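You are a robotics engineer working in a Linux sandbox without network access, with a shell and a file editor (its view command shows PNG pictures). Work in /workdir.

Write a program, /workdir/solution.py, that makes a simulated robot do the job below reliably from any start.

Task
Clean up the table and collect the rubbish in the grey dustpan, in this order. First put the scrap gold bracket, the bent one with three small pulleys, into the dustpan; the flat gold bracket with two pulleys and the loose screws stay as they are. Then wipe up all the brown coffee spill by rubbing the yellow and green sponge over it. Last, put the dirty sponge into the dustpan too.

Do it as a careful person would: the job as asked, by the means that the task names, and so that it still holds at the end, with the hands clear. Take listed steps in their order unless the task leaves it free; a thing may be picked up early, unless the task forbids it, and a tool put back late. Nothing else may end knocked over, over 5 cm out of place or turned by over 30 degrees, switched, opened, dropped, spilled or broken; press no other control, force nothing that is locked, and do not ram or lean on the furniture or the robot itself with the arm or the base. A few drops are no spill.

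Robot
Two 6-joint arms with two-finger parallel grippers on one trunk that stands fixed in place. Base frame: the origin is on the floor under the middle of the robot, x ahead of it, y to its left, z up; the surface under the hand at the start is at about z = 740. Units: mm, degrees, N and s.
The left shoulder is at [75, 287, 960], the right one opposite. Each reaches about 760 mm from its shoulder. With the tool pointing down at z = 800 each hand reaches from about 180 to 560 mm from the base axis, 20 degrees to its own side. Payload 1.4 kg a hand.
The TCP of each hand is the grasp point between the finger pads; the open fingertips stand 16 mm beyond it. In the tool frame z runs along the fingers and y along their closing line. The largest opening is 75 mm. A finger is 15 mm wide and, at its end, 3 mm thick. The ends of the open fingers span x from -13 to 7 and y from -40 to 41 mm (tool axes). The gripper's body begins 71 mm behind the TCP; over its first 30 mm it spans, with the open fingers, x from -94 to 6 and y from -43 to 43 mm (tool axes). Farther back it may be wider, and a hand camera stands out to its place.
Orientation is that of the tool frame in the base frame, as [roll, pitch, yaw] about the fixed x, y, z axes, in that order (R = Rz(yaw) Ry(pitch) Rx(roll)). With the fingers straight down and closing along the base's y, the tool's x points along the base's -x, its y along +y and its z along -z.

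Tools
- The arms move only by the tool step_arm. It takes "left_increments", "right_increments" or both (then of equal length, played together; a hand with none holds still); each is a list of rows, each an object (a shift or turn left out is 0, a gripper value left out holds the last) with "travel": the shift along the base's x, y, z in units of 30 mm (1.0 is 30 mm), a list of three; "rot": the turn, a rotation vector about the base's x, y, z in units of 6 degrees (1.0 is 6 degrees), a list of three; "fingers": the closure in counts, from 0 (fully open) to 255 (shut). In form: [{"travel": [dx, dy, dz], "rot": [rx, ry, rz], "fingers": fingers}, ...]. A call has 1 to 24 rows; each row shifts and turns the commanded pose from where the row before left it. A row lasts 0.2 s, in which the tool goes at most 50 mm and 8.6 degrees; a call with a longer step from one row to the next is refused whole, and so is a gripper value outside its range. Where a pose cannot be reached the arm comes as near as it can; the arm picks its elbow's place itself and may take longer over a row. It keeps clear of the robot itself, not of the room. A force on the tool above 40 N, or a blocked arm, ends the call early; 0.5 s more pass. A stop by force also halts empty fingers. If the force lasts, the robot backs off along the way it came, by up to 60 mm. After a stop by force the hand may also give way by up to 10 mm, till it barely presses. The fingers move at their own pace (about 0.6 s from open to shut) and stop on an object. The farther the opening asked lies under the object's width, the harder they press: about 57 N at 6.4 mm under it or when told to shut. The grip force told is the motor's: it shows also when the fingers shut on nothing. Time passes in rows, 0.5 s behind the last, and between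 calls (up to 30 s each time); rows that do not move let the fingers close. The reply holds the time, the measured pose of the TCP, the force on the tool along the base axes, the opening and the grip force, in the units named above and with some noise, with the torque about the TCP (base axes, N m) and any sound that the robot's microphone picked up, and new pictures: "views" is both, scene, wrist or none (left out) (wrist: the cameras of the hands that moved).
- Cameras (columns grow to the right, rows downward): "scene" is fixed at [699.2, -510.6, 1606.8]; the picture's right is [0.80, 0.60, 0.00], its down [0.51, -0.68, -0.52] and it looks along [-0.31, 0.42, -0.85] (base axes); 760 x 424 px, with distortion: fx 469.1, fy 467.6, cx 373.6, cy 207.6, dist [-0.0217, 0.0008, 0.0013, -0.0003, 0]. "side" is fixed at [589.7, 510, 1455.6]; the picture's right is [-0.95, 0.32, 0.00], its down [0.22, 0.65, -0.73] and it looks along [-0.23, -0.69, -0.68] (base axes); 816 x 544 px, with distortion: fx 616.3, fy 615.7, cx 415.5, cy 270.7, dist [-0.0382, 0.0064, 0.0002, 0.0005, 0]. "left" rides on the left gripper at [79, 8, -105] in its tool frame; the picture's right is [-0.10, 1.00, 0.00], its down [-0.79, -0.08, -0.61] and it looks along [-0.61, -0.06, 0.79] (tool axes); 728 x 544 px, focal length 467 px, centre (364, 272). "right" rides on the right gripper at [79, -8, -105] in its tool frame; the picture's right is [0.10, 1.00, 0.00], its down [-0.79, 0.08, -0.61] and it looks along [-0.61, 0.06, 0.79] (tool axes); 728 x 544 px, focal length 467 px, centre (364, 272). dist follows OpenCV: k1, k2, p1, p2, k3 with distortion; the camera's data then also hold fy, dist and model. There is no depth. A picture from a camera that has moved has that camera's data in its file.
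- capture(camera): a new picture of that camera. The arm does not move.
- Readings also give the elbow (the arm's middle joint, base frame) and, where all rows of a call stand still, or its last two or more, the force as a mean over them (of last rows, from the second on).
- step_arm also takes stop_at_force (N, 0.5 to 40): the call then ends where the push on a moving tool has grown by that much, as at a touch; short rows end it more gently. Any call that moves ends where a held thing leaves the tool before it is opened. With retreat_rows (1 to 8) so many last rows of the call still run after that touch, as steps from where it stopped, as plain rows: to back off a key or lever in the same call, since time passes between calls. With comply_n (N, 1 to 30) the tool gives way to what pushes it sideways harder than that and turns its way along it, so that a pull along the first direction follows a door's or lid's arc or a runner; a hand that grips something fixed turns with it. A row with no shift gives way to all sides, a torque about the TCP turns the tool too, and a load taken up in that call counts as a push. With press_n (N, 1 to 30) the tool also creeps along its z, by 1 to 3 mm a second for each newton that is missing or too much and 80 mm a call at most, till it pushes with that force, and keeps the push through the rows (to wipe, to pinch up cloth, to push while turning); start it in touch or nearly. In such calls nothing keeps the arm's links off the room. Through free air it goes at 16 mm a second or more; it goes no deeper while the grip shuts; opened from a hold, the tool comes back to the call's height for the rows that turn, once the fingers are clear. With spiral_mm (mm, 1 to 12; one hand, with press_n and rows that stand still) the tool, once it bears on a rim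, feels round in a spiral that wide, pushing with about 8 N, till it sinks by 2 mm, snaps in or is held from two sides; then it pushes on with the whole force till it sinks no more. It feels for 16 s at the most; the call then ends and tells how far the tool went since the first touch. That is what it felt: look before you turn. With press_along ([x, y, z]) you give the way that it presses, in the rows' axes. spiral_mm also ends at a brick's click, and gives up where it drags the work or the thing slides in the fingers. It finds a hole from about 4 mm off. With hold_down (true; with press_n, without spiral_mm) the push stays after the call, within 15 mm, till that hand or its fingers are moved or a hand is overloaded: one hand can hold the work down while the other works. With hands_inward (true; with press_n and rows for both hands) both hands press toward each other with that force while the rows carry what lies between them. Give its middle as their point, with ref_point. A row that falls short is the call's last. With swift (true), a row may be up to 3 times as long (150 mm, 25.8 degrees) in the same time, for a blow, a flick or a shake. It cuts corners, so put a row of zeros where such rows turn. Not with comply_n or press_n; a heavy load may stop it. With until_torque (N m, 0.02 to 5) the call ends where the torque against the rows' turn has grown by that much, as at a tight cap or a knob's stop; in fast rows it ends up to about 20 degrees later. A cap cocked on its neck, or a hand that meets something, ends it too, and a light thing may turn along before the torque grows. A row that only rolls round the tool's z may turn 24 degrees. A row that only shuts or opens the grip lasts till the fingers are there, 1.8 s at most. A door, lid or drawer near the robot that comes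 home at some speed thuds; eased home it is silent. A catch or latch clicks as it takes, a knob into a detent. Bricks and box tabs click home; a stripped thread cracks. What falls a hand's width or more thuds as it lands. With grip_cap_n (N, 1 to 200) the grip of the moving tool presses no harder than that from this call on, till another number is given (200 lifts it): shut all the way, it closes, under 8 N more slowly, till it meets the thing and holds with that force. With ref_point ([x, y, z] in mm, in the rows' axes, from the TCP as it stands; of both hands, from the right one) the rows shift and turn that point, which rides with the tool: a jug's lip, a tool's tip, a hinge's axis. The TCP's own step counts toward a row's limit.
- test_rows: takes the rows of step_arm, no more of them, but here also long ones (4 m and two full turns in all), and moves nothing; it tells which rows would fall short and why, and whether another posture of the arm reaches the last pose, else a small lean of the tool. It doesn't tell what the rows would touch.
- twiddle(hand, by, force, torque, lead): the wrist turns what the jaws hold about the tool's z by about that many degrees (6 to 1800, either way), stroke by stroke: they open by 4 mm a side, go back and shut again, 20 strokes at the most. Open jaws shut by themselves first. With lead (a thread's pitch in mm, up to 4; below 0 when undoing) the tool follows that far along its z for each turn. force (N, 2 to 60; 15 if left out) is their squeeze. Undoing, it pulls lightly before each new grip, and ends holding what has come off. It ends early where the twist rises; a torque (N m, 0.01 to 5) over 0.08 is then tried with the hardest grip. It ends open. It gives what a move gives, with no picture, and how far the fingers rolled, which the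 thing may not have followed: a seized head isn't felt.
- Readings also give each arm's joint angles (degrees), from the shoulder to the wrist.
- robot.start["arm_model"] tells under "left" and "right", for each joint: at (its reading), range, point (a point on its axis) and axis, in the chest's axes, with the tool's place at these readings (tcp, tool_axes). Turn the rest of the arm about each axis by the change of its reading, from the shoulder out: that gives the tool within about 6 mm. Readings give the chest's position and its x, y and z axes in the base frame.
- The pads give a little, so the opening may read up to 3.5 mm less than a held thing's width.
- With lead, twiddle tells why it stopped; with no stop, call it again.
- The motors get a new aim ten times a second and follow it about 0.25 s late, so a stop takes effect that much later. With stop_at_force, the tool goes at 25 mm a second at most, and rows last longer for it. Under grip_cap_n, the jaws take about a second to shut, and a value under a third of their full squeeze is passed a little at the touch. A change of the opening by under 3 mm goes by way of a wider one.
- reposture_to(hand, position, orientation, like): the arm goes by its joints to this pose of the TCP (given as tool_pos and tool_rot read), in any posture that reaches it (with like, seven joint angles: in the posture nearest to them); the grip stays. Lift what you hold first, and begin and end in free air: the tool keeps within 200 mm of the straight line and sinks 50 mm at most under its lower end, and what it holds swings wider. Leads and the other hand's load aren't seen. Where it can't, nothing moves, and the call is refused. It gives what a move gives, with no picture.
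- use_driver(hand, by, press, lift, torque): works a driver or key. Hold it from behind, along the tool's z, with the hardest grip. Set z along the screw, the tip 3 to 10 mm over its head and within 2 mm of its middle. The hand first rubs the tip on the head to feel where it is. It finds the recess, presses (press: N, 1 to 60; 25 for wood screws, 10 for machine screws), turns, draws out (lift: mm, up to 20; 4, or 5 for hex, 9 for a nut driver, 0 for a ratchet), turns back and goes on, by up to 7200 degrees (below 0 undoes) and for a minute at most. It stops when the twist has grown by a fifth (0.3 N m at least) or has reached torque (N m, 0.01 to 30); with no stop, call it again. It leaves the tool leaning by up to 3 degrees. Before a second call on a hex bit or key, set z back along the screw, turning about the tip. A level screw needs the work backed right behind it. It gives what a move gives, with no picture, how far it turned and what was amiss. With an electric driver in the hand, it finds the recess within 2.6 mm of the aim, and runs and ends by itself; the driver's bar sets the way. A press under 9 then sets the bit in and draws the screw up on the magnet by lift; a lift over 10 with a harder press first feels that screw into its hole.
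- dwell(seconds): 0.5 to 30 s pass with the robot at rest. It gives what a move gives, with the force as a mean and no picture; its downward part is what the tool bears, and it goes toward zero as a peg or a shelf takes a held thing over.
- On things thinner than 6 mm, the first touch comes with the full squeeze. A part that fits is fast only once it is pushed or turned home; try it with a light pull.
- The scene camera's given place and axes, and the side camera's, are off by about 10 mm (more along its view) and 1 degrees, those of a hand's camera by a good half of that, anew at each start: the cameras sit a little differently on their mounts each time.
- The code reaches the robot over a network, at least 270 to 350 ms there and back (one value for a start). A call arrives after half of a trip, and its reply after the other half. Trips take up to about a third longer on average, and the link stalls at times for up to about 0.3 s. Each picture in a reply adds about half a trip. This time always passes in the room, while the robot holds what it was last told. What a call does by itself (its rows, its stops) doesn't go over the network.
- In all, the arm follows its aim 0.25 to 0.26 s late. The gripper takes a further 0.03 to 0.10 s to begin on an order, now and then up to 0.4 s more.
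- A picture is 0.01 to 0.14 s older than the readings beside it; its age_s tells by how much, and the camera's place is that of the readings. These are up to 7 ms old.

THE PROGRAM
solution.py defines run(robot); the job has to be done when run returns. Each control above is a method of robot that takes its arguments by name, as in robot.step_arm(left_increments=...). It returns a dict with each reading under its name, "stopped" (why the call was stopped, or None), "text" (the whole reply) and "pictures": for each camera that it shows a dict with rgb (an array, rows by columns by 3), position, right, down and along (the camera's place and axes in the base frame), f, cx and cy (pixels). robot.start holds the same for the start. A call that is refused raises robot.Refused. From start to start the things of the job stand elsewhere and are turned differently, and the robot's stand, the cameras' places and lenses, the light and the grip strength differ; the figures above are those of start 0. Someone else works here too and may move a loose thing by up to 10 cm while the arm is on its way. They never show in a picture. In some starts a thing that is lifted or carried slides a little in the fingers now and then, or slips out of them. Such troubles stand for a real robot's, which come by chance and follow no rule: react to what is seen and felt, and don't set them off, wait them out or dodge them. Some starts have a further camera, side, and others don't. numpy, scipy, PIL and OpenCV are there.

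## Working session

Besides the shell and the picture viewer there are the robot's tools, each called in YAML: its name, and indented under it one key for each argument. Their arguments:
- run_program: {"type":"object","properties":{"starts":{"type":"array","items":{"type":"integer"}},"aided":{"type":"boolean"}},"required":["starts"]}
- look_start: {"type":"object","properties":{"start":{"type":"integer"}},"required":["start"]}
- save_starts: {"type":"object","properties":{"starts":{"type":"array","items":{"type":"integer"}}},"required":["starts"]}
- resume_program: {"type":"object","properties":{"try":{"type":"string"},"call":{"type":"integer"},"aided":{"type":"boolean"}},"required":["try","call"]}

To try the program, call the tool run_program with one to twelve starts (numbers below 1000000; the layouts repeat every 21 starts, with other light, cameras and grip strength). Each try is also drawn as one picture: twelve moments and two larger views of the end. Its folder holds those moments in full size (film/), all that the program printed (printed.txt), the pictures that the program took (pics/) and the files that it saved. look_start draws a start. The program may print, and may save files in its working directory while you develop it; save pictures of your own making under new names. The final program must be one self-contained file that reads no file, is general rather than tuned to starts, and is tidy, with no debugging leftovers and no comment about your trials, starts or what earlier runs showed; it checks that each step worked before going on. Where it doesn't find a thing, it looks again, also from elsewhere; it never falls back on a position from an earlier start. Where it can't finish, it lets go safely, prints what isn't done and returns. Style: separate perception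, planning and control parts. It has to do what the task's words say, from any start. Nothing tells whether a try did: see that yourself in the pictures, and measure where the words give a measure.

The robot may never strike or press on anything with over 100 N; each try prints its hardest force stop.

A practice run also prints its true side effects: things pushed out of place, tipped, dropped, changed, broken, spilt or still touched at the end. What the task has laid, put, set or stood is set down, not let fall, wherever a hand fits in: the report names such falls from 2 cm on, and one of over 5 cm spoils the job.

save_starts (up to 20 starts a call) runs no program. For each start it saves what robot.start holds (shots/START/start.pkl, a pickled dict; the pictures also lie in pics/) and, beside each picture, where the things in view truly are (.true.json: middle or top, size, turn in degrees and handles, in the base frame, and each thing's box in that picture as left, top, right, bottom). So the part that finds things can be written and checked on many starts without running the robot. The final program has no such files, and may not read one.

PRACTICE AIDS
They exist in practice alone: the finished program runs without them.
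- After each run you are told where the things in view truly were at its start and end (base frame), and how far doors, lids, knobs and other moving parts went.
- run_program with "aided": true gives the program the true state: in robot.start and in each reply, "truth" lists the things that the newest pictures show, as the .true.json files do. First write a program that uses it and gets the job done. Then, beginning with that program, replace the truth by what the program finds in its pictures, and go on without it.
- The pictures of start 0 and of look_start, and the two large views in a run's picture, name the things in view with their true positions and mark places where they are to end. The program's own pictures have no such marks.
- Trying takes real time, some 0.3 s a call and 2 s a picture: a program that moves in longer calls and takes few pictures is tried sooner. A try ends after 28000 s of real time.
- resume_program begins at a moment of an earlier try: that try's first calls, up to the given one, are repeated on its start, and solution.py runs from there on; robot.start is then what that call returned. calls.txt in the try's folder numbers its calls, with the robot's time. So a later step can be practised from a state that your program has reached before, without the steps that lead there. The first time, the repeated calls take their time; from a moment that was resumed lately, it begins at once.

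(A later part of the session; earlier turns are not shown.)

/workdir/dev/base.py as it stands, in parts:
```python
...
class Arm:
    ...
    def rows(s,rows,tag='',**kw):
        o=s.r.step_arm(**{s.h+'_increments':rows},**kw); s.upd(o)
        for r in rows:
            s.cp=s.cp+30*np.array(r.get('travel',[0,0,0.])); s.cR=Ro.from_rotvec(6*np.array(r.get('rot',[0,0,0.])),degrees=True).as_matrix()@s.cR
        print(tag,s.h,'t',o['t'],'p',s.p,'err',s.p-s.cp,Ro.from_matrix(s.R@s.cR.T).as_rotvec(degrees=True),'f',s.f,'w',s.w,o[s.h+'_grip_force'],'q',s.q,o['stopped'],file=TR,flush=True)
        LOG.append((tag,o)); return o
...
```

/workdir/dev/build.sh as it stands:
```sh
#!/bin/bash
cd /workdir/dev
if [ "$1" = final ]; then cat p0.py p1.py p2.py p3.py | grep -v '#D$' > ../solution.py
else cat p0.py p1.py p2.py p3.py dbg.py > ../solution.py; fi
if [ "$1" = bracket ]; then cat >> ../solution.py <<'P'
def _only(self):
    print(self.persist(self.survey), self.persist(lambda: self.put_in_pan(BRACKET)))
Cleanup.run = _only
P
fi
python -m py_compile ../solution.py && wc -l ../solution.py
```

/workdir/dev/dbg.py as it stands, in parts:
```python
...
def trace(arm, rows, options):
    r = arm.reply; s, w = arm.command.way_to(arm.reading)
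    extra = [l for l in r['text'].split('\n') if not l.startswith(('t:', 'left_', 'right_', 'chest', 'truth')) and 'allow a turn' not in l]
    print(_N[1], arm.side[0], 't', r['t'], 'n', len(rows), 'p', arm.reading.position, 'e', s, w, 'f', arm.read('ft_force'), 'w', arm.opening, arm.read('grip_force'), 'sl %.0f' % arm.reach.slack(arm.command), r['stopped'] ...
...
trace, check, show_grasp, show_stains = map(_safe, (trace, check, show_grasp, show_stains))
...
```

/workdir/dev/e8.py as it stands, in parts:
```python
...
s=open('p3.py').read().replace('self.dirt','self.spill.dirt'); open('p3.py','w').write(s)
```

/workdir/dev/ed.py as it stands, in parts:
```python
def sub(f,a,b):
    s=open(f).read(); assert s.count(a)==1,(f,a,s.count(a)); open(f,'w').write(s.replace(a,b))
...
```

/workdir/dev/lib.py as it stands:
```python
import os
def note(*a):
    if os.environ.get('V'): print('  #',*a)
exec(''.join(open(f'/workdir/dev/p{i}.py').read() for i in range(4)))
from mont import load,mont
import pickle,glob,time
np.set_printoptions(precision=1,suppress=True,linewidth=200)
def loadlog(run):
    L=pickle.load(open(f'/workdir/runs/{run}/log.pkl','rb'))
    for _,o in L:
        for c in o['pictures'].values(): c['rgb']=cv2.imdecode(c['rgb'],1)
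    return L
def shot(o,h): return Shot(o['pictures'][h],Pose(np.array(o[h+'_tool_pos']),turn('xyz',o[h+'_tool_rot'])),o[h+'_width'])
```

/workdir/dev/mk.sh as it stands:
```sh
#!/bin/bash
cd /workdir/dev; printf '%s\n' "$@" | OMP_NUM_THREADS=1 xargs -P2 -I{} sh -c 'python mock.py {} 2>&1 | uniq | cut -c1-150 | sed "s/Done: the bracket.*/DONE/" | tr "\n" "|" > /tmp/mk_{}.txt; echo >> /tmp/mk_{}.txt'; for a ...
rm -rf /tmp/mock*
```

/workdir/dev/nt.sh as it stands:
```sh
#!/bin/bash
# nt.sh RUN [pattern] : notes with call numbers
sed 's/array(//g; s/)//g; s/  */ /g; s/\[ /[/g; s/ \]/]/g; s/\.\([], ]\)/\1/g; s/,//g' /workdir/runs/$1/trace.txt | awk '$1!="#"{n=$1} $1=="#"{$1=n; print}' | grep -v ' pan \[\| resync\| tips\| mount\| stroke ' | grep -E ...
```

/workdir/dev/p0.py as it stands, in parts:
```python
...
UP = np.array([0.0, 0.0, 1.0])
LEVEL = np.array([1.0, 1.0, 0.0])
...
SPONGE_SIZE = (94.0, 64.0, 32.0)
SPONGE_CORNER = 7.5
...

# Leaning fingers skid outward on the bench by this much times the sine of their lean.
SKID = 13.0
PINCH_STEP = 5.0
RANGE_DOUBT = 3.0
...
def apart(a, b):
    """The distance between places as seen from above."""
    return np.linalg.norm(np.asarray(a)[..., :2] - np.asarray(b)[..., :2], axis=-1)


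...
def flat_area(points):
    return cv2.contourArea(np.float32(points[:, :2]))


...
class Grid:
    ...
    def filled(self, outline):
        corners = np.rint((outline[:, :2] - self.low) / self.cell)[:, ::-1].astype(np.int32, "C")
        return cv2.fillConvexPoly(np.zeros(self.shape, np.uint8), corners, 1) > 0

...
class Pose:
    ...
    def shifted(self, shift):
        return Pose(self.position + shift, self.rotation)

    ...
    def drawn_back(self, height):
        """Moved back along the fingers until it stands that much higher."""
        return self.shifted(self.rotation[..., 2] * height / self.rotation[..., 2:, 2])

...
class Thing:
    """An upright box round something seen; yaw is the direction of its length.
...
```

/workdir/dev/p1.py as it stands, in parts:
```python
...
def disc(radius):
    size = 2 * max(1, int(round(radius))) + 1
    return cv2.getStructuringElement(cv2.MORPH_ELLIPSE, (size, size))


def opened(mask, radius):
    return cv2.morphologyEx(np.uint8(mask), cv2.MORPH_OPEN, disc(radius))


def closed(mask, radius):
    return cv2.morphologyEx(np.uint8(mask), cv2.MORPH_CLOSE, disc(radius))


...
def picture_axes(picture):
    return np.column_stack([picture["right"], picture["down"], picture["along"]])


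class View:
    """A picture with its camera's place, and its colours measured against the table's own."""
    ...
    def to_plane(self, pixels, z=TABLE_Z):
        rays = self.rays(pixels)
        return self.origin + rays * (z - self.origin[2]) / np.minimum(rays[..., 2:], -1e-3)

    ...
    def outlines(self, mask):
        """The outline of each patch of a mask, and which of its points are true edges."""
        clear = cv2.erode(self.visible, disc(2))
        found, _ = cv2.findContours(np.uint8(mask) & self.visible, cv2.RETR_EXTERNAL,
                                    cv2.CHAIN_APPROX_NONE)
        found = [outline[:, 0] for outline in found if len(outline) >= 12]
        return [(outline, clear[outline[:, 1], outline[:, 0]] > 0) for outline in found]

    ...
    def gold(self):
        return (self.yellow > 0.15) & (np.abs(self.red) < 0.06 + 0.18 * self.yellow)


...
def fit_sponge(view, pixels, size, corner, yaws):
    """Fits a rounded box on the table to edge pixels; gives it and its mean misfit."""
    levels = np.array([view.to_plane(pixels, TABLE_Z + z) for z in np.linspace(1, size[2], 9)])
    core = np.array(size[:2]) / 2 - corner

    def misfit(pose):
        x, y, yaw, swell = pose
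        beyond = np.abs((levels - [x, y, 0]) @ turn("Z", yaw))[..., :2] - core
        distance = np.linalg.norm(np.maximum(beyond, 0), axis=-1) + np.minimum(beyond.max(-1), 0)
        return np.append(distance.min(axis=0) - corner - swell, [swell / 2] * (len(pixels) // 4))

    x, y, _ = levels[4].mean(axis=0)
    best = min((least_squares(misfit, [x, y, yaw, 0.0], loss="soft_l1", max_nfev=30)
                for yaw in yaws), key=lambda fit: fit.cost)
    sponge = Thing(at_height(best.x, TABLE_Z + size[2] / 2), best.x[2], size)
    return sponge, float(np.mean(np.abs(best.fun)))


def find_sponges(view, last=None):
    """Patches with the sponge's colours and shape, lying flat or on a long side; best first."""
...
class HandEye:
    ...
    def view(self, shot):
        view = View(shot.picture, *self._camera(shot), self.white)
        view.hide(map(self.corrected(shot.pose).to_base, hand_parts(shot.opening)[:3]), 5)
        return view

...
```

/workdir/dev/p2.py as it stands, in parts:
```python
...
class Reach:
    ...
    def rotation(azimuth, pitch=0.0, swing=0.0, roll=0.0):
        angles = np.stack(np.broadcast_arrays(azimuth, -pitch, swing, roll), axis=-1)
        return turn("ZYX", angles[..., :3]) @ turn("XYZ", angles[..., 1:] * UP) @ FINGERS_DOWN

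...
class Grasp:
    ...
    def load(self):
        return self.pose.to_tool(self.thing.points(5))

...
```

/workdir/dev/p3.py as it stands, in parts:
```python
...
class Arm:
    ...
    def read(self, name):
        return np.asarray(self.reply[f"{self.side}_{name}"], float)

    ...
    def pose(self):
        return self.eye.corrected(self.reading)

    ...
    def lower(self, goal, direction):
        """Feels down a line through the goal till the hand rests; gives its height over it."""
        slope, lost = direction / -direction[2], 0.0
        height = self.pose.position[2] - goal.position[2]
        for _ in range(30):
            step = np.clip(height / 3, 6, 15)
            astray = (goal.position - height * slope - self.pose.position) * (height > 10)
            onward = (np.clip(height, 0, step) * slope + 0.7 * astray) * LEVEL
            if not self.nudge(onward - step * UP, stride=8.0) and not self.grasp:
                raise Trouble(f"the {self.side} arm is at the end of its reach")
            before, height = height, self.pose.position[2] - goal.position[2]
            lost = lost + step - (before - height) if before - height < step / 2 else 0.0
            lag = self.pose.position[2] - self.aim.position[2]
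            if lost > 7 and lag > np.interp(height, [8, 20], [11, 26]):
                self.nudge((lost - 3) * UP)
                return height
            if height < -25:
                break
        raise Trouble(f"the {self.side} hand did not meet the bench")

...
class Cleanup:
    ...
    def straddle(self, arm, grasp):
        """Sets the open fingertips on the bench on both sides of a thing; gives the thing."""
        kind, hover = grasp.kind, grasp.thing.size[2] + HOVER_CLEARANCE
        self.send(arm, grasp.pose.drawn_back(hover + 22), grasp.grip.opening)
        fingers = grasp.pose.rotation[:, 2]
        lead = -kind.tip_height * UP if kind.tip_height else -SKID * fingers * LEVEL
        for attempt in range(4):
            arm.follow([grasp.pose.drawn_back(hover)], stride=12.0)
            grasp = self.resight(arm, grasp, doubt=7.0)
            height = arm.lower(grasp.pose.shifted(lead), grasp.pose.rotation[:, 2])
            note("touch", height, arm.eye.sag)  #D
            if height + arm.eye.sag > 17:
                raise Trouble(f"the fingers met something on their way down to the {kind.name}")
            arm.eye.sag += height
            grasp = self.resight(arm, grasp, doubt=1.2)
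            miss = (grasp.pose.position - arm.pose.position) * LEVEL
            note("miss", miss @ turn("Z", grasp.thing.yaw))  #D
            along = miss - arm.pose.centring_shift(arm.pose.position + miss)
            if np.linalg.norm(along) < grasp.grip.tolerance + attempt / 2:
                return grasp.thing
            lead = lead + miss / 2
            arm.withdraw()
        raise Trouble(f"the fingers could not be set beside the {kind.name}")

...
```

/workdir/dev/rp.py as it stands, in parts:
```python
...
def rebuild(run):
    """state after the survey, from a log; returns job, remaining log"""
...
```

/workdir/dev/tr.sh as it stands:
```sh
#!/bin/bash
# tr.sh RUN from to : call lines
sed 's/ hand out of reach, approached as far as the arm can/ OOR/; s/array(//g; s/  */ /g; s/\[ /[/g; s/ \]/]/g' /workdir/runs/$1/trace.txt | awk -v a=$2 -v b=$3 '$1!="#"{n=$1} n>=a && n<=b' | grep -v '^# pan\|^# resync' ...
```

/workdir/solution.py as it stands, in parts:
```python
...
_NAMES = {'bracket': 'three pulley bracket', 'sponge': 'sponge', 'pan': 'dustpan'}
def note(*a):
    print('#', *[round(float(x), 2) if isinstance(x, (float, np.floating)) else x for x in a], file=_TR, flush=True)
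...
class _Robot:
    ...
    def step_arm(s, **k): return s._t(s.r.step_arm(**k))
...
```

View /workdir/dev/pics/a.png

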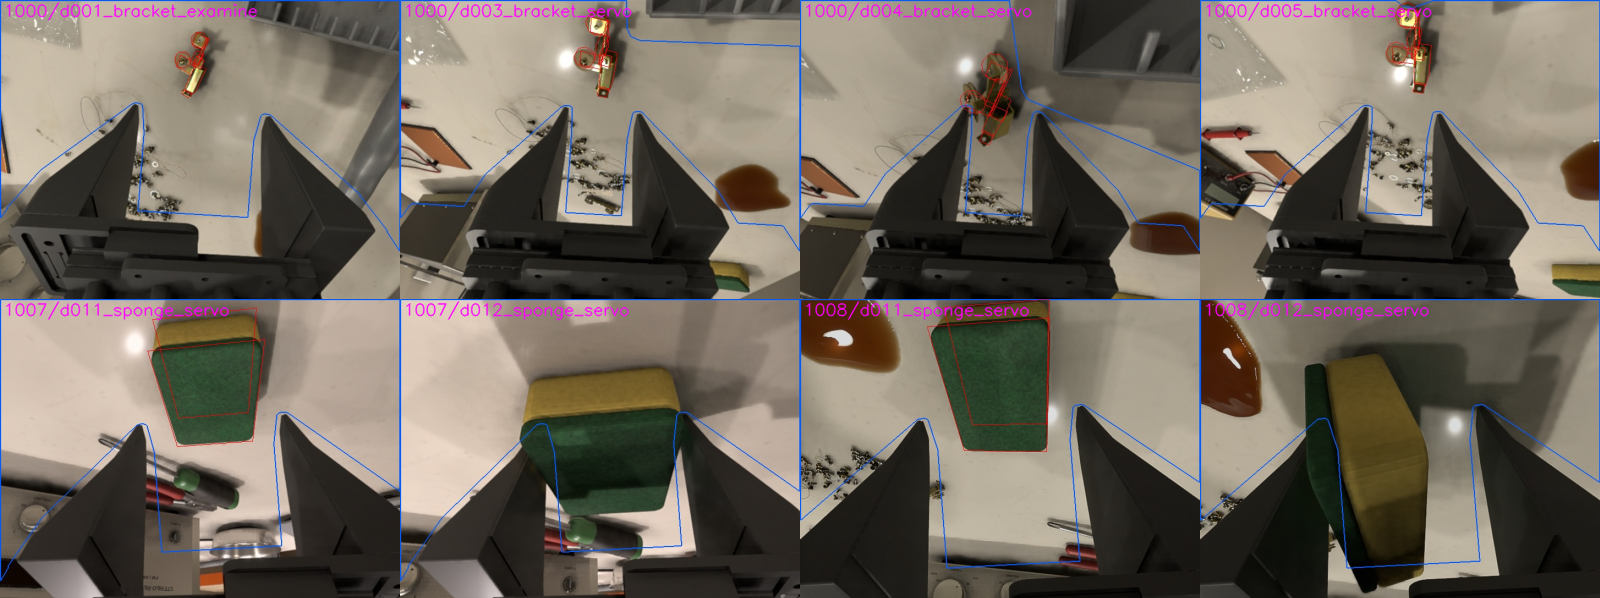

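```bash
cd /workdir/dev; ./tr.sh 052_start1008 79 92 110; grep 'mount\|tilt\|tips' -A1 ../runs/052_start1008/trace.txt | grep -v match | cut -c1-120 | head -12; ./tr.sh 052_start1000 31 41 110; grep 'mount\|tilt' ../runs/052_start1000/trace.txt | cut -c1-120; cat rp.py | head -40
```

```text
79 l t 151.3 n 8 p [428.4 143.5 839.] e [0.9 -0.2 -4.] [0.9 0.6 -0.6] f [5.7 -1.9 -0.1] w 75.1 0.0 sl 123 
80 l t 152.7 n 2 p [434.3 141.2 825.] e [3.3 -0.7 4.] [0.3 -0.8 -0.5] f [1.6 -1. 1.7] w 75.1 0.1 sl 126 
81 l t 153.8 n 1 p [434.2 141.4 824.7] e [3.2 -0.5 3.7] [0.4 -0.7 -0.5] f [0.1 0. 1.2] w 75.1 0.0 sl 126 
# check sponge servo ([447.7, 137.1, 756.]), 26, [94., 64., 32.]), True)
# offset [4. -1.1 0.] 0.14
82 l t 155.3 n 2 p [435.1 141. 810.8] e [2.4 0.1 4.8] [0.4 -0.7 -0.4] f [0.1 -0.7 2.3] w 75.1 0.1 sl 128 
83 l t 156.6 n 2 p [436.8 139.4 794.1] e [1.4 0.1 3.1] [0.4 -0.3 -0.3] f [-4.5 2.2 3.] w 75.1 0.1 sl 128 
84 l t 157.9 n 2 p [437.3 139.2 781.3] e [-0.7 0.9 1.] [0.6 0.1 -0.4] f [-4.3 1.6 0.9] w 75.1 0.1 sl 127 
85 l t 159.0 n 1 p [440.7 137.3 778.] e [-0.3 0.2 4.1] [0.1 -0.1 -0.4] f [-4.1 1.2 1.6] w 75.1 0.1 sl 125 
86 l t 160.1 n 1 p [442.4 134.4 773.1] e [0.5 -2.7 5.2] [-0.3 -0.4 -0.5] f [-4.3 1.3 3.2] w 75.1 0.0 sl 125 
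87 l t 161.2 n 1 p [446.1 133.4 769.5] e [3.9 -5.4 7.6] [-0.8 -1. -0.4] f [0. 0.5 2.5] w 75.1 0.1 sl 126 
88 l t 162.3 n 1 p [444.4 134.3 762.2] e [1.3 -4. 6.3] [-0.5 -0.4 -0.3] f [-2. 0.6 3.9] w 75.1 0.1 sl 125 
89 l t 163.3 n 1 p [444.3 134.1 761.9] e [1.1 -4.2 12.] [-0.5 -0.4 -0.4] f [-1. -0.5 6.3] w 75.1 0.1 sl 126 
90 l t 164.4 n 1 p [444.3 134.3 761.3] e [1.1 -4. 17.4] [-0.6 -0.3 -0.4] f [-3.6 1.1 8.4] w 75.1 0.2 sl 126 
91 l t 165.5 n 1 p [444.3 134.3 761.8] e [1.1 -4. 9.8] [-0.6 -0.3 -0.4] f [-5. 1. 5.8] w 75.0 0.0 sl 126 
# touch -0.7 0.0
92 l t 166.6 n 1 p [444.2 134. 762.] e [1. -4.3 10.] [-0.6 -0.3 -0.4] f [-2.3 -0.4 4.9] w 75.1 0.2 sl 126 
# check sponge servo None
# TROUBLE the sponge is no longer where it was seen
# tips [[217.6 220.5]
 [511.4 193.5]]
# mount [-8.6 -0.9 10. ]
--
# tilt [-0.2  0.5  1.2] shift [0.6 0.5 0. ] [-1.9 -0.7  0.3  2.5 -0.7 -1.1  2.3 -0.7]
13 l t 25.4 n 19 p [289.9 331.7 975.5] e [-1.3 -0.2 -3.9] [ 0.1  0.7 -0. ] f [ 2.7 -0.3  0.5] w 75.1 0.1 sl 37  
--
# tips [[254.1 192.5]
 [522.8 213.5]]
# mount [-4.6 -5.3 -0.8]
--
# tilt [-0.5 -3.2 -0. ] shift [-13.7  -0.3   0. ] [-0.5  0.2 -0.2 -0.1  1.5 -0.4 -0.8  0.3]
31 r t 60.5 n 2 p [584.9 -130.8 814.6] e [-0.6 0.5 4.9] [-0.2 -0. 0.4] f [-10.8 -3.2 -0.1] w 40.0 0.0 sl 55 
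32 r t 61.5 n 1 p [585.8 -130.7 814.2] e [0.3 0.6 4.5] [-0.2 -0. 0.3] f [-6.6 -2.7 0.4] w 40.0 0.0 sl 55 
# check bracket servo ([620.9, -132.2, 749.2]), 77, [60.2, 31.3, 27.]), True)
# offset [-0.5 2.5 -3.9] 0.87
33 r t 63.2 n 2 p [588.4 -129.7 803.3] e [3.3 0.4 8.6] [-0. -0.7 0.2] f [6. 1. 2.1] w 40.0 0.2 sl 57 
34 r t 64.5 n 2 p [588.8 -127.4 787.9] e [3.5 0. 8.] [0.1 -0.6 0.2] f [-5.3 -2.2 1.4] w 40.0 0.0 sl 58 
35 r t 65.7 n 2 p [587.3 -125.3 775.2] e [0.4 -0.4 5.] [-0.1 0. 0.3] f [-5.4 -2.5 0.7] w 40.0 0.1 sl 57 
36 r t 66.7 n 1 p [593.6 -123.4 770.3] e [2.3 -1. 6.1] [0. -0.5 0.2] f [-6.8 -3.2 1.5] w 40.0 0.0 sl 53 
37 r t 67.7 n 1 p [595.6 -122.2 764.9] e [3.3 -1.9 6.7] [0. -0.5 0.2] f [-7.3 -3.2 0.6] w 40.0 0.1 sl 51 
38 r t 68.8 n 1 p [595.7 -122. 764.5] e [1.5 -3.3 12.3] [-0.2 -0.4 -0.1] f [-8.7 -3.8 3.7] w 40.3 0.5 sl 49 
39 r t 69.9 n 1 p [595.7 -121.6 763.8] e [-0.3 -4.5 17.6] [-0.4 0.2 -0.2] f [-12.3 -5. 5.8] w 40.3 0.6 sl 48 
40 r t 70.9 n 1 p [595.7 -121.8 764.5] e [-0.3 -4.7 10.3] [-0.4 0.2 -0.2] f [-9.1 -4.1 3.6] w 40.3 0.6 sl 47 
# touch 4.98 -3.89
41 r t 71.9 n 1 p [595.7 -121.8 764.4] e [-0.3 -4.7 10.2] [-0.4 0.2 -0.2] f [-7.9 -3.9 3.3] w 40.3 0.5 sl 47 
# check bracket servo ([622.3, -125. , 746.8]), 63, [60.2, 31.3, 27.]), True)
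# offset [-0.9 2.7 -1.7] -14.16
# miss [12.3 -3.3 0.]
# mount [-4.9  0.3 -1.6]
# tilt [-2.5  1.8  0.6] shift [22.1 21.3  0. ] [-0.  -0.1  0.1  0.4 -0.8 -0.7  0.6  0.4]
# mount [  4.3  -0.2 -14.7]
# tilt [-0.4  0.6 -0.3] shift [13.8  6.6  0. ] [ 0.1 -0.7 -0.8  0.4  0.2 -0.4  0.5  0.7]
from lib import *
class R: pass
def rebuild(run):
    """state after the survey, from a log; returns job, remaining log"""
    import builtins
    L=loadlog(run); r=R(); r.start=L[0][1]; job=Cleanup(r)
    def fv(o,name):
        p=o['pictures'][name]; return View(p,job.camera_shifts[name]+p['position'],picture_axes(p))
    fixed=[(i,n) for i,(k,o) in enumerate(L) if i for n in o['pictures'] if n in('side','scene')]
    job.pan=next(p for i,n in fixed for p in find_dustpans(fv(L[i][1],n)))
    job.spill=next(p for i,n in fixed for p in find_spills(fv(L[i][1],n)))
    last=0
    for arm in job.arms:
        idx=[i for i,(k,o) in enumerate(L) if i and arm.side in o['pictures']][:4]; last=max(last,idx[-1])
        sh=[shot(L[i][1],arm.side) for i in idx]; arm.eye.seat_camera(sh); arm.eye.level(sh,job.spill); a0=flat_area(job.spill.outline); job.spill=complete_spill(arm.eye.view(sh[-1]),job.spill); job.areas=getattr(job,'areas',[a0])+[flat_area(job.spill.outline)]; pass
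    views=[]
    for i,n in [(i,n) for i,n in fixed if i>last][:len(job.camera_shifts)]:
        v=fv(L[i][1],n); c=follow_spill(v,job.spill)
        if c is not None: job.camera_shifts[n]+=job.spill.centre-c; v.origin+=job.spill.centre-c
        views.append(v)
    job.note_pan(views)
    return job,L[last+1:]
import lib
lib.check=lambda *a,**k:None
def zxy(p): return Rotation.from_matrix(p.rotation @ FINGERS_DOWN).as_euler('ZXY', degrees=True)
def bracket_case(run):
    job,L=rebuild(run); arm=job.arms[1]
    o=next(o for k,o in L if 'right' in o['pictures']); v=arm.eye.view(shot(o,'right'))
    th=job.recognise(BRACKET,v)[0]; job.map_clutter(v,th); v.rgb=o['pictures']['right']['rgb']
    return job,arm,th,v
```

```bash
cd /workdir/dev; for r in $(cd ../runs; ls -d 04[59]* 05[12]*); do l=$(./nt.sh $r 'plan right bracket' 250 | head -1); case "$l" in *"open 40"*) echo "$r $(echo $l | sed 's/.*zxy//; s/thing.*//') $(./nt.sh $r 'miss|touch|offset|bracket held' | sed '/held/q' | cut -d' ' -f2- | sed 's/offset \[[^ ]* [^ ]* \([^ ]*\)\]/dz \1 tw/; s/bracket held [^ ]*//; s/None//; s/ 0\]/]/' | tr '\n' '|')";; esac; done
```

```text
045_start66  [9.6 0 -24]  dz -3.6 tw 1.33|touch 4.52 -3.57|dz -0.6 tw -3.01|miss [3.8 -1.7]|dz -3.3 tw 2.85|touch 4.02 -3.0|dz -0.7 tw 0.67|miss [-1.2 1.3]| w 10.9 |
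045_start70  [112.7 -7 0]  dz -0.2 tw 0.13|touch 0.57 -0.2|dz -0 tw 0.25|miss [0.8 -1.3]| w 10.6 |
045_start76  [77.5 -14 -18]  dz -1.8 tw 0.26|touch 3.17 -1.77|dz 0.4 tw -0.86|miss [3.7 -1]|dz -3.8 tw 0.56|touch 3.45 -1.97|dz 0.2 tw -0.19|miss [1.9 4.6]| w 9.7 |
045_start77  [-97.8 14 0]  dz -0.3 tw 0.2|touch 1.94 -0.32|dz -0.3 tw -0.0|miss [-0.6 0.6]| w 10.6 |
049_start76  [77.1 -14 -18]  dz -2.2 tw 0.5|touch 3.37 -2.24|dz 0.3 tw -1.06|miss [2 1.2]| w 10.4 |
049_start84  [-92.1 35 0]  dz -6.9 tw -0.63|touch 4.89 -6.93|dz -0.6 tw -0.01|miss [-1.5 -1.6]| w 10.5 |
049_start85  [108.3 -28 -6]  dz -5.3 tw 1.29|touch 5.04 -5.31|dz 0.3 tw -0.62|miss [1.6 2.2]| w 8.7 |
049_start88  [77 -28 -24]  dz -4.7 tw 1.69|touch 3.44 -4.71|dz 0.3 tw -1.41|miss [2.1 0.9]| w 8.5 |
051_start87  [8.9 0 -24]  dz -4.7 tw -1.81|touch 5.97 -4.66|dz -1.8 tw 1.15|miss [-0.4 -0.5]| w 11.2 |
051_start89  [87.4 -21 -6]  dz -5.5 tw 0.8|touch 6.01 -5.53|dz 0.2 tw -1.43|miss [-2.4 -2.7]| w 10.3 |
051_start91  [112 -7 0]  dz 1.1 tw 0.61|touch -0.54 1.06|dz 0.2 tw -0.55|miss [1.6 -2.4]| w 10.6 |
052_start1000  [76.5 -14 -18]  dz -3.9 tw 0.87|touch 4.98 -3.89|dz -1.7 tw -14.16|miss [12.3 -3.3]|dz -3.2 tw 7.52|touch 4.97 -3.86|dz 0 tw -1.45|miss [-1.9 2.2]|TROUBLE the fingers missed the bracket|dz -0 tw -1.51|touch 1.6 -0.01|dz -0.1 tw -2.31|miss [-3.3 0.4]| w 24.4 |
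052_start1008  [-91.5 35 0]  dz -5.7 tw -1.59|touch 3.86 -5.67|dz -0.7 tw 0.72|miss [-1.8 -2.3]| w 10.5 |
052_start1009  [109.3 -28 -6]  dz -4.4 tw 1.91|touch 4.08 -4.38|dz 0.4 tw -1.73|miss [3.2 3]| w 8.7 |
052_start1012  [77.5 -28 -18]  dz -4.9 tw 1.55|touch 4.27 -4.88|dz 0.2 tw -1.32|miss [0.4 1]| w 8.5 |
```

```bash
cd /workdir/dev; python - <<'P'
import glob,re
for r in sorted(glob.glob('/workdir/runs/0[2-5]*')):
    try: L=open(r+'/trace.txt').read().split('\n')
    except: continue
    if int(r.split('/')[-1][:3])<26: continue
    dz=None; on=False; mount=None
    for l in L:
        if l.startswith('# mount'): mount=l.split('[')[1].rstrip(']').split()[-1]
        if 'plan right bracket' in l: on=True; op=l.split()[5]
        if on and l.startswith('# offset') and dz is None: dz=l.split('[')[1].split(']')[0].split()[-1]
        if on and l.startswith('# touch') and len(l.split())>3:
            print(r.split('/')[-1].replace('start',''),op[:2],dz,'%.1f'%(float(l.split()[2])+float(l.split()[3])),'m',mount,end=' | '); break
P
```

```text
029_66 40 -3.2 1.0 m 4.7 | 029_67 56 -5.7 -1.6 m -3. | 029_69 56 -1.6 1.5 m -9.6 | 029_70 40 0. 0.3 m -4.1 | 029_71 56 -0.6 3.2 m 0.1 | 029_72 56 -1.6 2.0 m -3.6 | 029_73 56 None -2.6 m 0.5 | 029_74 56 -5.8 -2.5 m -1.2 | 032_25 56 -5.8 -1.8 m -1.2 | 032_29 56 -0.8 1.8 m 8.1 | 032_4 56 -5.9 -2.3 m -5. | 032_46 56 -5.1 -1.6 m -1.3 | 032_67 56 -6.3 -2.4 m -3. | 032_8 40 -2.5 2.6 m -9.9 | 043_25 40 -1.5 -0.8 m -1.2 | 043_4 40 -4.7 -1.1 m -5.1 | 043_46 40 -4.1 -1.4 m -1.3 | 043_67 40 -3.4 -1.1 m -3. | 044_29 40 -3. 2.3 m 8.1 | 044_50 40 -1.9 2.5 m -5.9 | 044_71 40 -2.2 2.6 m 0.1 | 045_66 40 -3.6 0.9 m 4.7 | 045_70 40 -0.2 0.4 m -4.1 | 045_73 56 -5.1 -2.2 m 0.5 | 045_75 56 -3.1 -1.4 m -3.1 | 045_76 40 -1.8 1.4 m -3.8 | 045_77 40 -0.3 1.6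 m -5.6 | 045_79 56 -1.9 2.8 m -8.8 | 045_81 56 -0.7 2.7 m -7.9 | 045_83 56 0.5 2.3 m 0.6 | 049_76 40 -2.2 1.1 m -3.8 | 049_78 56 -6.6 -0.6 m 1.5 | 049_80 56 2.4 6.2 m 9.9 | 049_82 56 3.6 6.1 m -1.8 | 049_84 40 -6.9 -2.0 m -6.8 | 049_85 40 -5.3 -0.3 m -7.9 | 049_88 40 -4.7 -1.3 m -3.8 | 049_92 56 -0.9 3.6 m -2.5 | 051_86 56 -4.3 -1.1 m 5.8 | 051_87 40 -4.7 1.3 m -9.3 | 051_89 40 -5.5 0.5 m -0.7 | 051_90 56 -0.4 1.3 m 1.5 | 051_91 40 1.1 0.5 m 1. | 051_93 56 -1.8 2.3 m -13.8 | 051_94 56 -8.6 -3.2 m -12. | 051_95 56 -4.6 -2.7 m 2.7 | 052_1000 40 -3.9 1.1 m -14.7 | 052_1001 56 -1.7 1.1 m 1. | 052_1002 56 -5.1 -0.9 m -2.1 | 052_1003 56 -0. 3.0 m -9.8 | 052_1004 56 7.1 7.0 m 2.6 | 052_1005 56 0. 3.5 m -6.2 | 052_1006 56 3.7 6.1 m 6. | 052_1007 56 0.9 3.4 m 3. | 052_1008 40 -5.7 -1.8 m -0.8 | 052_1009 40 -4.4 -0.3 m 14.8 | 052_1012 40 -4.9 -0.6 m 3.8 | 052_1016 56 -1.9 2.6 m -7.3 | 
```

```bash
cd /workdir/dev; cat > g16.py <<'P'
import glob,re,sys,numpy as np
from scipy.spatial.transform import Rotation as R
np.set_printoptions(precision=1,suppress=True)
def vec(s): return np.array(s.split('[')[1].split(']')[0].split(),float)
D={}
for r in sorted(sum((glob.glob('/workdir/runs/'+g) for g in sys.argv[1:]),[])):
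    L=open(r+'/trace.txt').read().split('\n'); on=False
    for l in L:
        if l.startswith('# plan'):
            on=True; key=(l.split()[3],l.split()[5]); a=vec(l.split('zxy')[1]); yaw=float(l.split('thing yaw')[1].split()[0])
        if on and l.startswith('# miss'):
            m=R.from_euler('Z',yaw-a[0],degrees=True).apply(vec(l)); on=False
            D.setdefault(key,[]).append([np.sin(np.radians(-a[2])),np.sin(np.radians(a[1])),m[0],m[1]])
for k,d in D.items():
    d=np.array(d); d=d[np.abs(d[:,2])<9]
    print(k,len(d))
    for i,n in ((0,'along'),(1,'across')):
        A=np.c_[d[:,i],np.ones(len(d))]; c=np.linalg.lstsq(A,d[:,2+i],rcond=None)[0]
        print('  ',n,'mean sin %.2f'%d[:,i].mean(),'mean miss %.1f'%d[:,2+i].mean(),'fit',c,'sd %.1f'%np.std(d[:,2+i]-A@c))
P
python g16.py '04[59]*' '05[12]*'
```

```text
('bracket', '40.0') 14
   along mean sin 0.18 mean miss 0.4 fit [1.6 0.1] sd 2.1
   across mean sin -0.11 mean miss -0.0 fit [-2.4 -0.3] sd 1.6
('sponge', '75.0') 68
   along mean sin 0.20 mean miss 0.4 fit [-0.2  0.5] sd 1.8
   across mean sin -0.01 mean miss -0.3 fit [ 7.2 -0.2] sd 1.2
('bracket', '56.0') 20
   along mean sin 0.52 mean miss 0.9 fit [-15.7   9.1] sd 2.6
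   across mean sin 0.02 mean miss -0.4 fit [-13.5  -0.1] sd 2.3
```

```bash
cd /workdir/dev; cat lib.py | head -20; cat > g17.py <<'P'
from rp import *
job,L=rebuild('052_start1007'); arm=job.arms[0]
o=dict(L)[88]; v=arm.eye.view(shot(o,'left'))
last=Thing(np.array([481.1,268.8,756]),55,SPONGE_SIZE)
green,yellow=v.green(), v.gold()&(v.yellow>0.3)
for outline,true in v.outlines(opened(closed(green|yellow,2),2)):
    pts=v.to_plane(outline,756); pad=opened(v.filled(outline)&green,1)>0
    if not pad.any(): continue
    print(flat_area(pts),true.sum(),np.percentile(v.light[pad],[10,50,90]).round(3).tolist(),np.percentile(v.yellow[pad]/-v.red[pad],[10,50,90]).round(2).tolist())
    px=outline[true][::max(1,true.sum()//120)]
    if len(px)>10: print(fit_sponge(v,px,SPONGE_SIZE,SPONGE_CORNER,(55,)))
im=o['pictures']['left']['rgb'].copy(); m=opened(closed(green|yellow,2),2)&v.visible
im[cv2.morphologyEx(m,cv2.MORPH_GRADIENT,disc(1))>0]=(255,0,0)
cv2.imwrite('/workdir/dev/pics/a.png',im[...,::-1])
P
python g17.py
```

```text
import os
def note(*a):
    if os.environ.get('V'): print('  #',*a)
exec(''.join(open(f'/workdir/dev/p{i}.py').read() for i in range(4)))
from mont import load,mont
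import pickle,glob,time
np.set_printoptions(precision=1,suppress=True,linewidth=200)
def loadlog(run):
    L=pickle.load(open(f'/workdir/runs/{run}/log.pkl','rb'))
    for _,o in L:
        for c in o['pictures'].values(): c['rgb']=cv2.imdecode(c['rgb'],1)
    return L
def shot(o,h): return Shot(o['pictures'][h],Pose(np.array(o[h+'_tool_pos']),turn('xyz',o[h+'_tool_rot'])),o[h+'_width'])
186.71310543827713 39 [0.31, 0.367, 0.395] [1.08, 1.14, 1.3]
(Thing(centre=array([533.6, 462.6, 756. ]), yaw=np.float64(91.84604083645854), size=(94.0, 64.0, 32.0), whole=True, shape=()), 1.2629204067454851)
11523.161951239454 843 [0.131, 0.241, 0.385] [0.61, 0.71, 0.96]
(Thing(centre=array([483.4, 270.6, 756. ]), yaw=np.float64(55.28734933837911), size=(94.0, 64.0, 32.0), whole=True, shape=()), 6.372445434204527)
```

View /workdir/dev/pics/a.png

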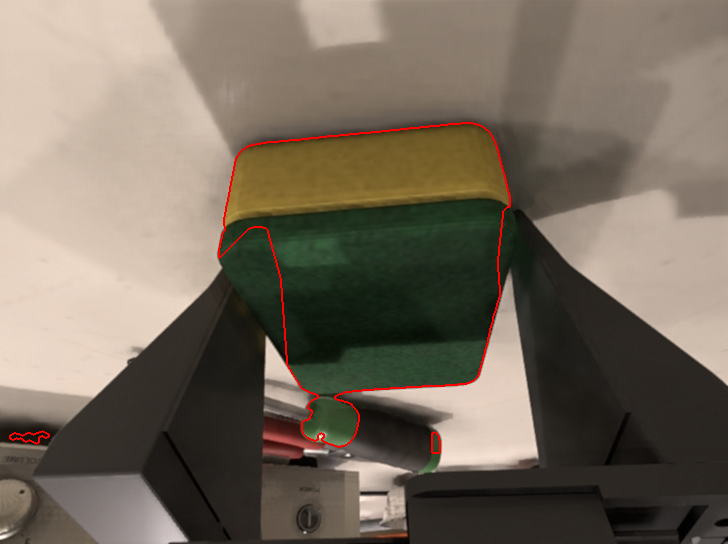

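```bash
cd /workdir/dev; python - <<'P'
from ed import *
sub('p1.py','return sponge, float(np.mean(np.abs(best.fun)))','return sponge, float(np.mean(np.minimum(np.abs(best.fun), 20)))')
sub('p0.py','''# Leaning fingers skid outward on the bench by this much times the sine of their lean.
SKID = 13.0
''','''# Leaning fingers skid outward on the bench; going this last stretch straight down makes up for it.
PLUMB_STRETCH = 10.0
''')
sub('p3.py','''        slope, lost = direction / -direction[2], 0.0
        height = self.pose.position[2] - goal.position[2]
        for _ in range(30):
            step = np.clip(height / 3, 6, 15)
            astray = (goal.position - height * slope - self.pose.position) * (height > 10)
            onward = (np.clip(height, 0, step) * slope + 0.7 * astray) * LEVEL
''','''        slope, lost = direction / -direction[2], 0.0
        height = self.pose.position[2] - goal.position[2]
        for _ in range(30):
            step = np.clip(height / 5, 6, 15)
            astray = goal.position - height * slope - self.pose.position
            slanting = np.clip(height - PLUMB_STRETCH, 0, step)
            onward = (slanting * slope + 0.7 * astray * (slanting > 0)) * LEVEL
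''')
sub('p3.py','''        fingers = grasp.pose.rotation[:, 2]
        lead = -kind.tip_height * UP if kind.tip_height else -SKID * fingers * LEVEL
''','''        lead = np.zeros(3)
''')
sub('p3.py','''            height = arm.lower(grasp.pose.shifted(lead), grasp.pose.rotation[:, 2])
''','''            touching = grasp.pose.drawn_back(-kind.tip_height).shifted(lead)
            height = arm.lower(touching, touching.rotation[:, 2])
''')
P
python g17.py | tail -1; sed 's/1007/1008/; s/\[88\]/[91]/' g17.py > /tmp/g.py; PYTHONPATH=. python /tmp/g.py | tail -1; cat > g18.py <<'P'
from lib import *
import json
bad=0;n=0
for i in range(40):
    s=pickle.load(open(f'/workdir/shots/{i}/start.pkl','rb'))
    for name in ('scene','side'):
        if name not in s['pictures']: continue
        p=s['pictures'][name]; v=View(p,p['position'],picture_axes(p))
        T=[t for f in glob.glob(f'/workdir/shots/{i}/pics/*true.json') for t in (lambda j: j if isinstance(j,list) else j['things'])(json.load(open(f))) if t['name']=='sponge']
        f=find_sponges(v); n+=1
        d=[int(apart(x.centre,T[0]['centre'])) for x in f] if T else len(f)
        if T and (len(d)!=1 or d[0]>45): print(i,name,d,end=' | ')
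print(n)
P
python g18.py; ./build.sh; ./mk.sh 1 4:moveS
```

```text
(Thing(centre=array([483.4, 270.6, 756. ]), yaw=np.float64(55.28734933837911), size=(94.0, 64.0, 32.0), whole=True, shape=()), 3.680763017174863)
1 side [16, 845] | 12 side [3, 794] | 26 scene [51] | 37 scene [36, 734] | 80
1867 ../solution.py
== 1|DONE|  calls 209 dirt 0 {'B': ([ 42., -71.]), 'S': ([44., 19.])} fall {'B': 5, 'S': 5} panhits 0 unused set() 29s|
== 4:moveS|TROUBLE the sponge is no longer where it was seen|DONE|  calls 228 dirt 0 {'B': ([ 45., -68.]), 'S': ([46., 20.])} fall {'B': 5, 'S': 5} panhits 0 unused set() 40s|Traceback (most recent call last):
  File "/tmp/g.py", line 1, in <module>
    from rp import *
  File "/workdir/dev/rp.py", line 1, in <module>
    from lib import *
  File "/workdir/dev/lib.py", line 4, in <module>
    exec(''.join(open(f'/workdir/dev/p{i}.py').read() for i in range(4)))
    ~~~~^^^^^^^^^^^^^^^^^^^^^^^^^^^^^^^^^^^^^^^^^^^^^^^^^^^^^^^^^^^^^^^^^
  File "<string>", line 10, in <module>
ModuleNotFoundError: No module named 'cv2'
```

```bash
cd /workdir/dev; cp /tmp/g.py g19.py; python g19.py | tail -1; sed -i 's/np.abs(best.fun), 20)/np.abs(best.fun), 2000)/' p1.py; python g18.py; sed -i 's/np.abs(best.fun), 2000)/np.abs(best.fun), 20)/' p1.py; grep -n 'best.fun' p1.py; ./build.sh; python -c "
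print([(s,s%21) for s in range(20000,20021)])"
```

```text
(Thing(centre=array([501.6, 110.4, 756. ]), yaw=np.float64(28.59736623729184), size=(94.0, 64.0, 32.0), whole=True, shape=()), 5.794812245876288)
1 side [16, 845] | 12 side [3, 794] | 26 scene [51] | 37 scene [36, 734] | 80
193:    return sponge, float(np.mean(np.minimum(np.abs(best.fun), 20)))
1867 ../solution.py
[(20000, 8), (20001, 9), (20002, 10), (20003, 11), (20004, 12), (20005, 13), (20006, 14), (20007, 15), (20008, 16), (20009, 17), (20010, 18), (20011, 19), (20012, 20), (20013, 0), (20014, 1), (20015, 2), (20016, 3), (20017, 4), (20018, 5), (20019, 6), (20020, 7)]
```

```bash
cd /workdir/dev; cat > drop.py <<'P'
_sa = _Robot.step_arm; _F = {}; _DR = {'B': 1, 'S': 1}; _CN = {'B': 0, 'S': 0}
def _step(s, **k):
    key = next(x for x in k if x.endswith('_increments')); h = key.split('_')[0]; rows = k[key]
    for r in rows:
        if 'fingers' in r: _F[h] = r['fingers']
    o = s.last; kind = 'B' if o[h + '_width'] < 33 else 'S'
    rng = np.random.default_rng(int(np.asarray(s.start['pictures']['scene']['rgb']).sum()))
    nth = {'B': 1, 'S': rng.integers(1, 4)}; share = rng.uniform(0.05, 0.8)
    if o[h + '_grip_force'] > 5 and o[h + '_width'] > 5 and o[h + '_tool_pos'][2] > 790 and len(rows) >= 6:
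        _CN[kind] += 1
        if _DR[kind] and _CN[kind] >= nth[kind]:
            _DR[kind] -= 1; n = max(1, int(len(rows) * share))
            s.r.step_arm(**{key: rows[:n] + [{'fingers': 0}, {}, {}]})
            r = dict(_sa(s, **{key: [{'fingers': _F[h]}, {}, {}, {}, {}, {}]}, views='both')); r['stopped'] = 'the held thing left the tool'
            print('DROP', kind, r[h + '_tool_pos'], _TRUTH[_NAMES['bracket' if kind == 'B' else 'sponge']]['centre']); note('DROP')
            return r
    return _sa(s, **k)
_Robot.step_arm = _step
P
./build.sh; cat drop.py >> ../solution.py; python -m py_compile ../solution.py
```

```text
1867 ../solution.py
```

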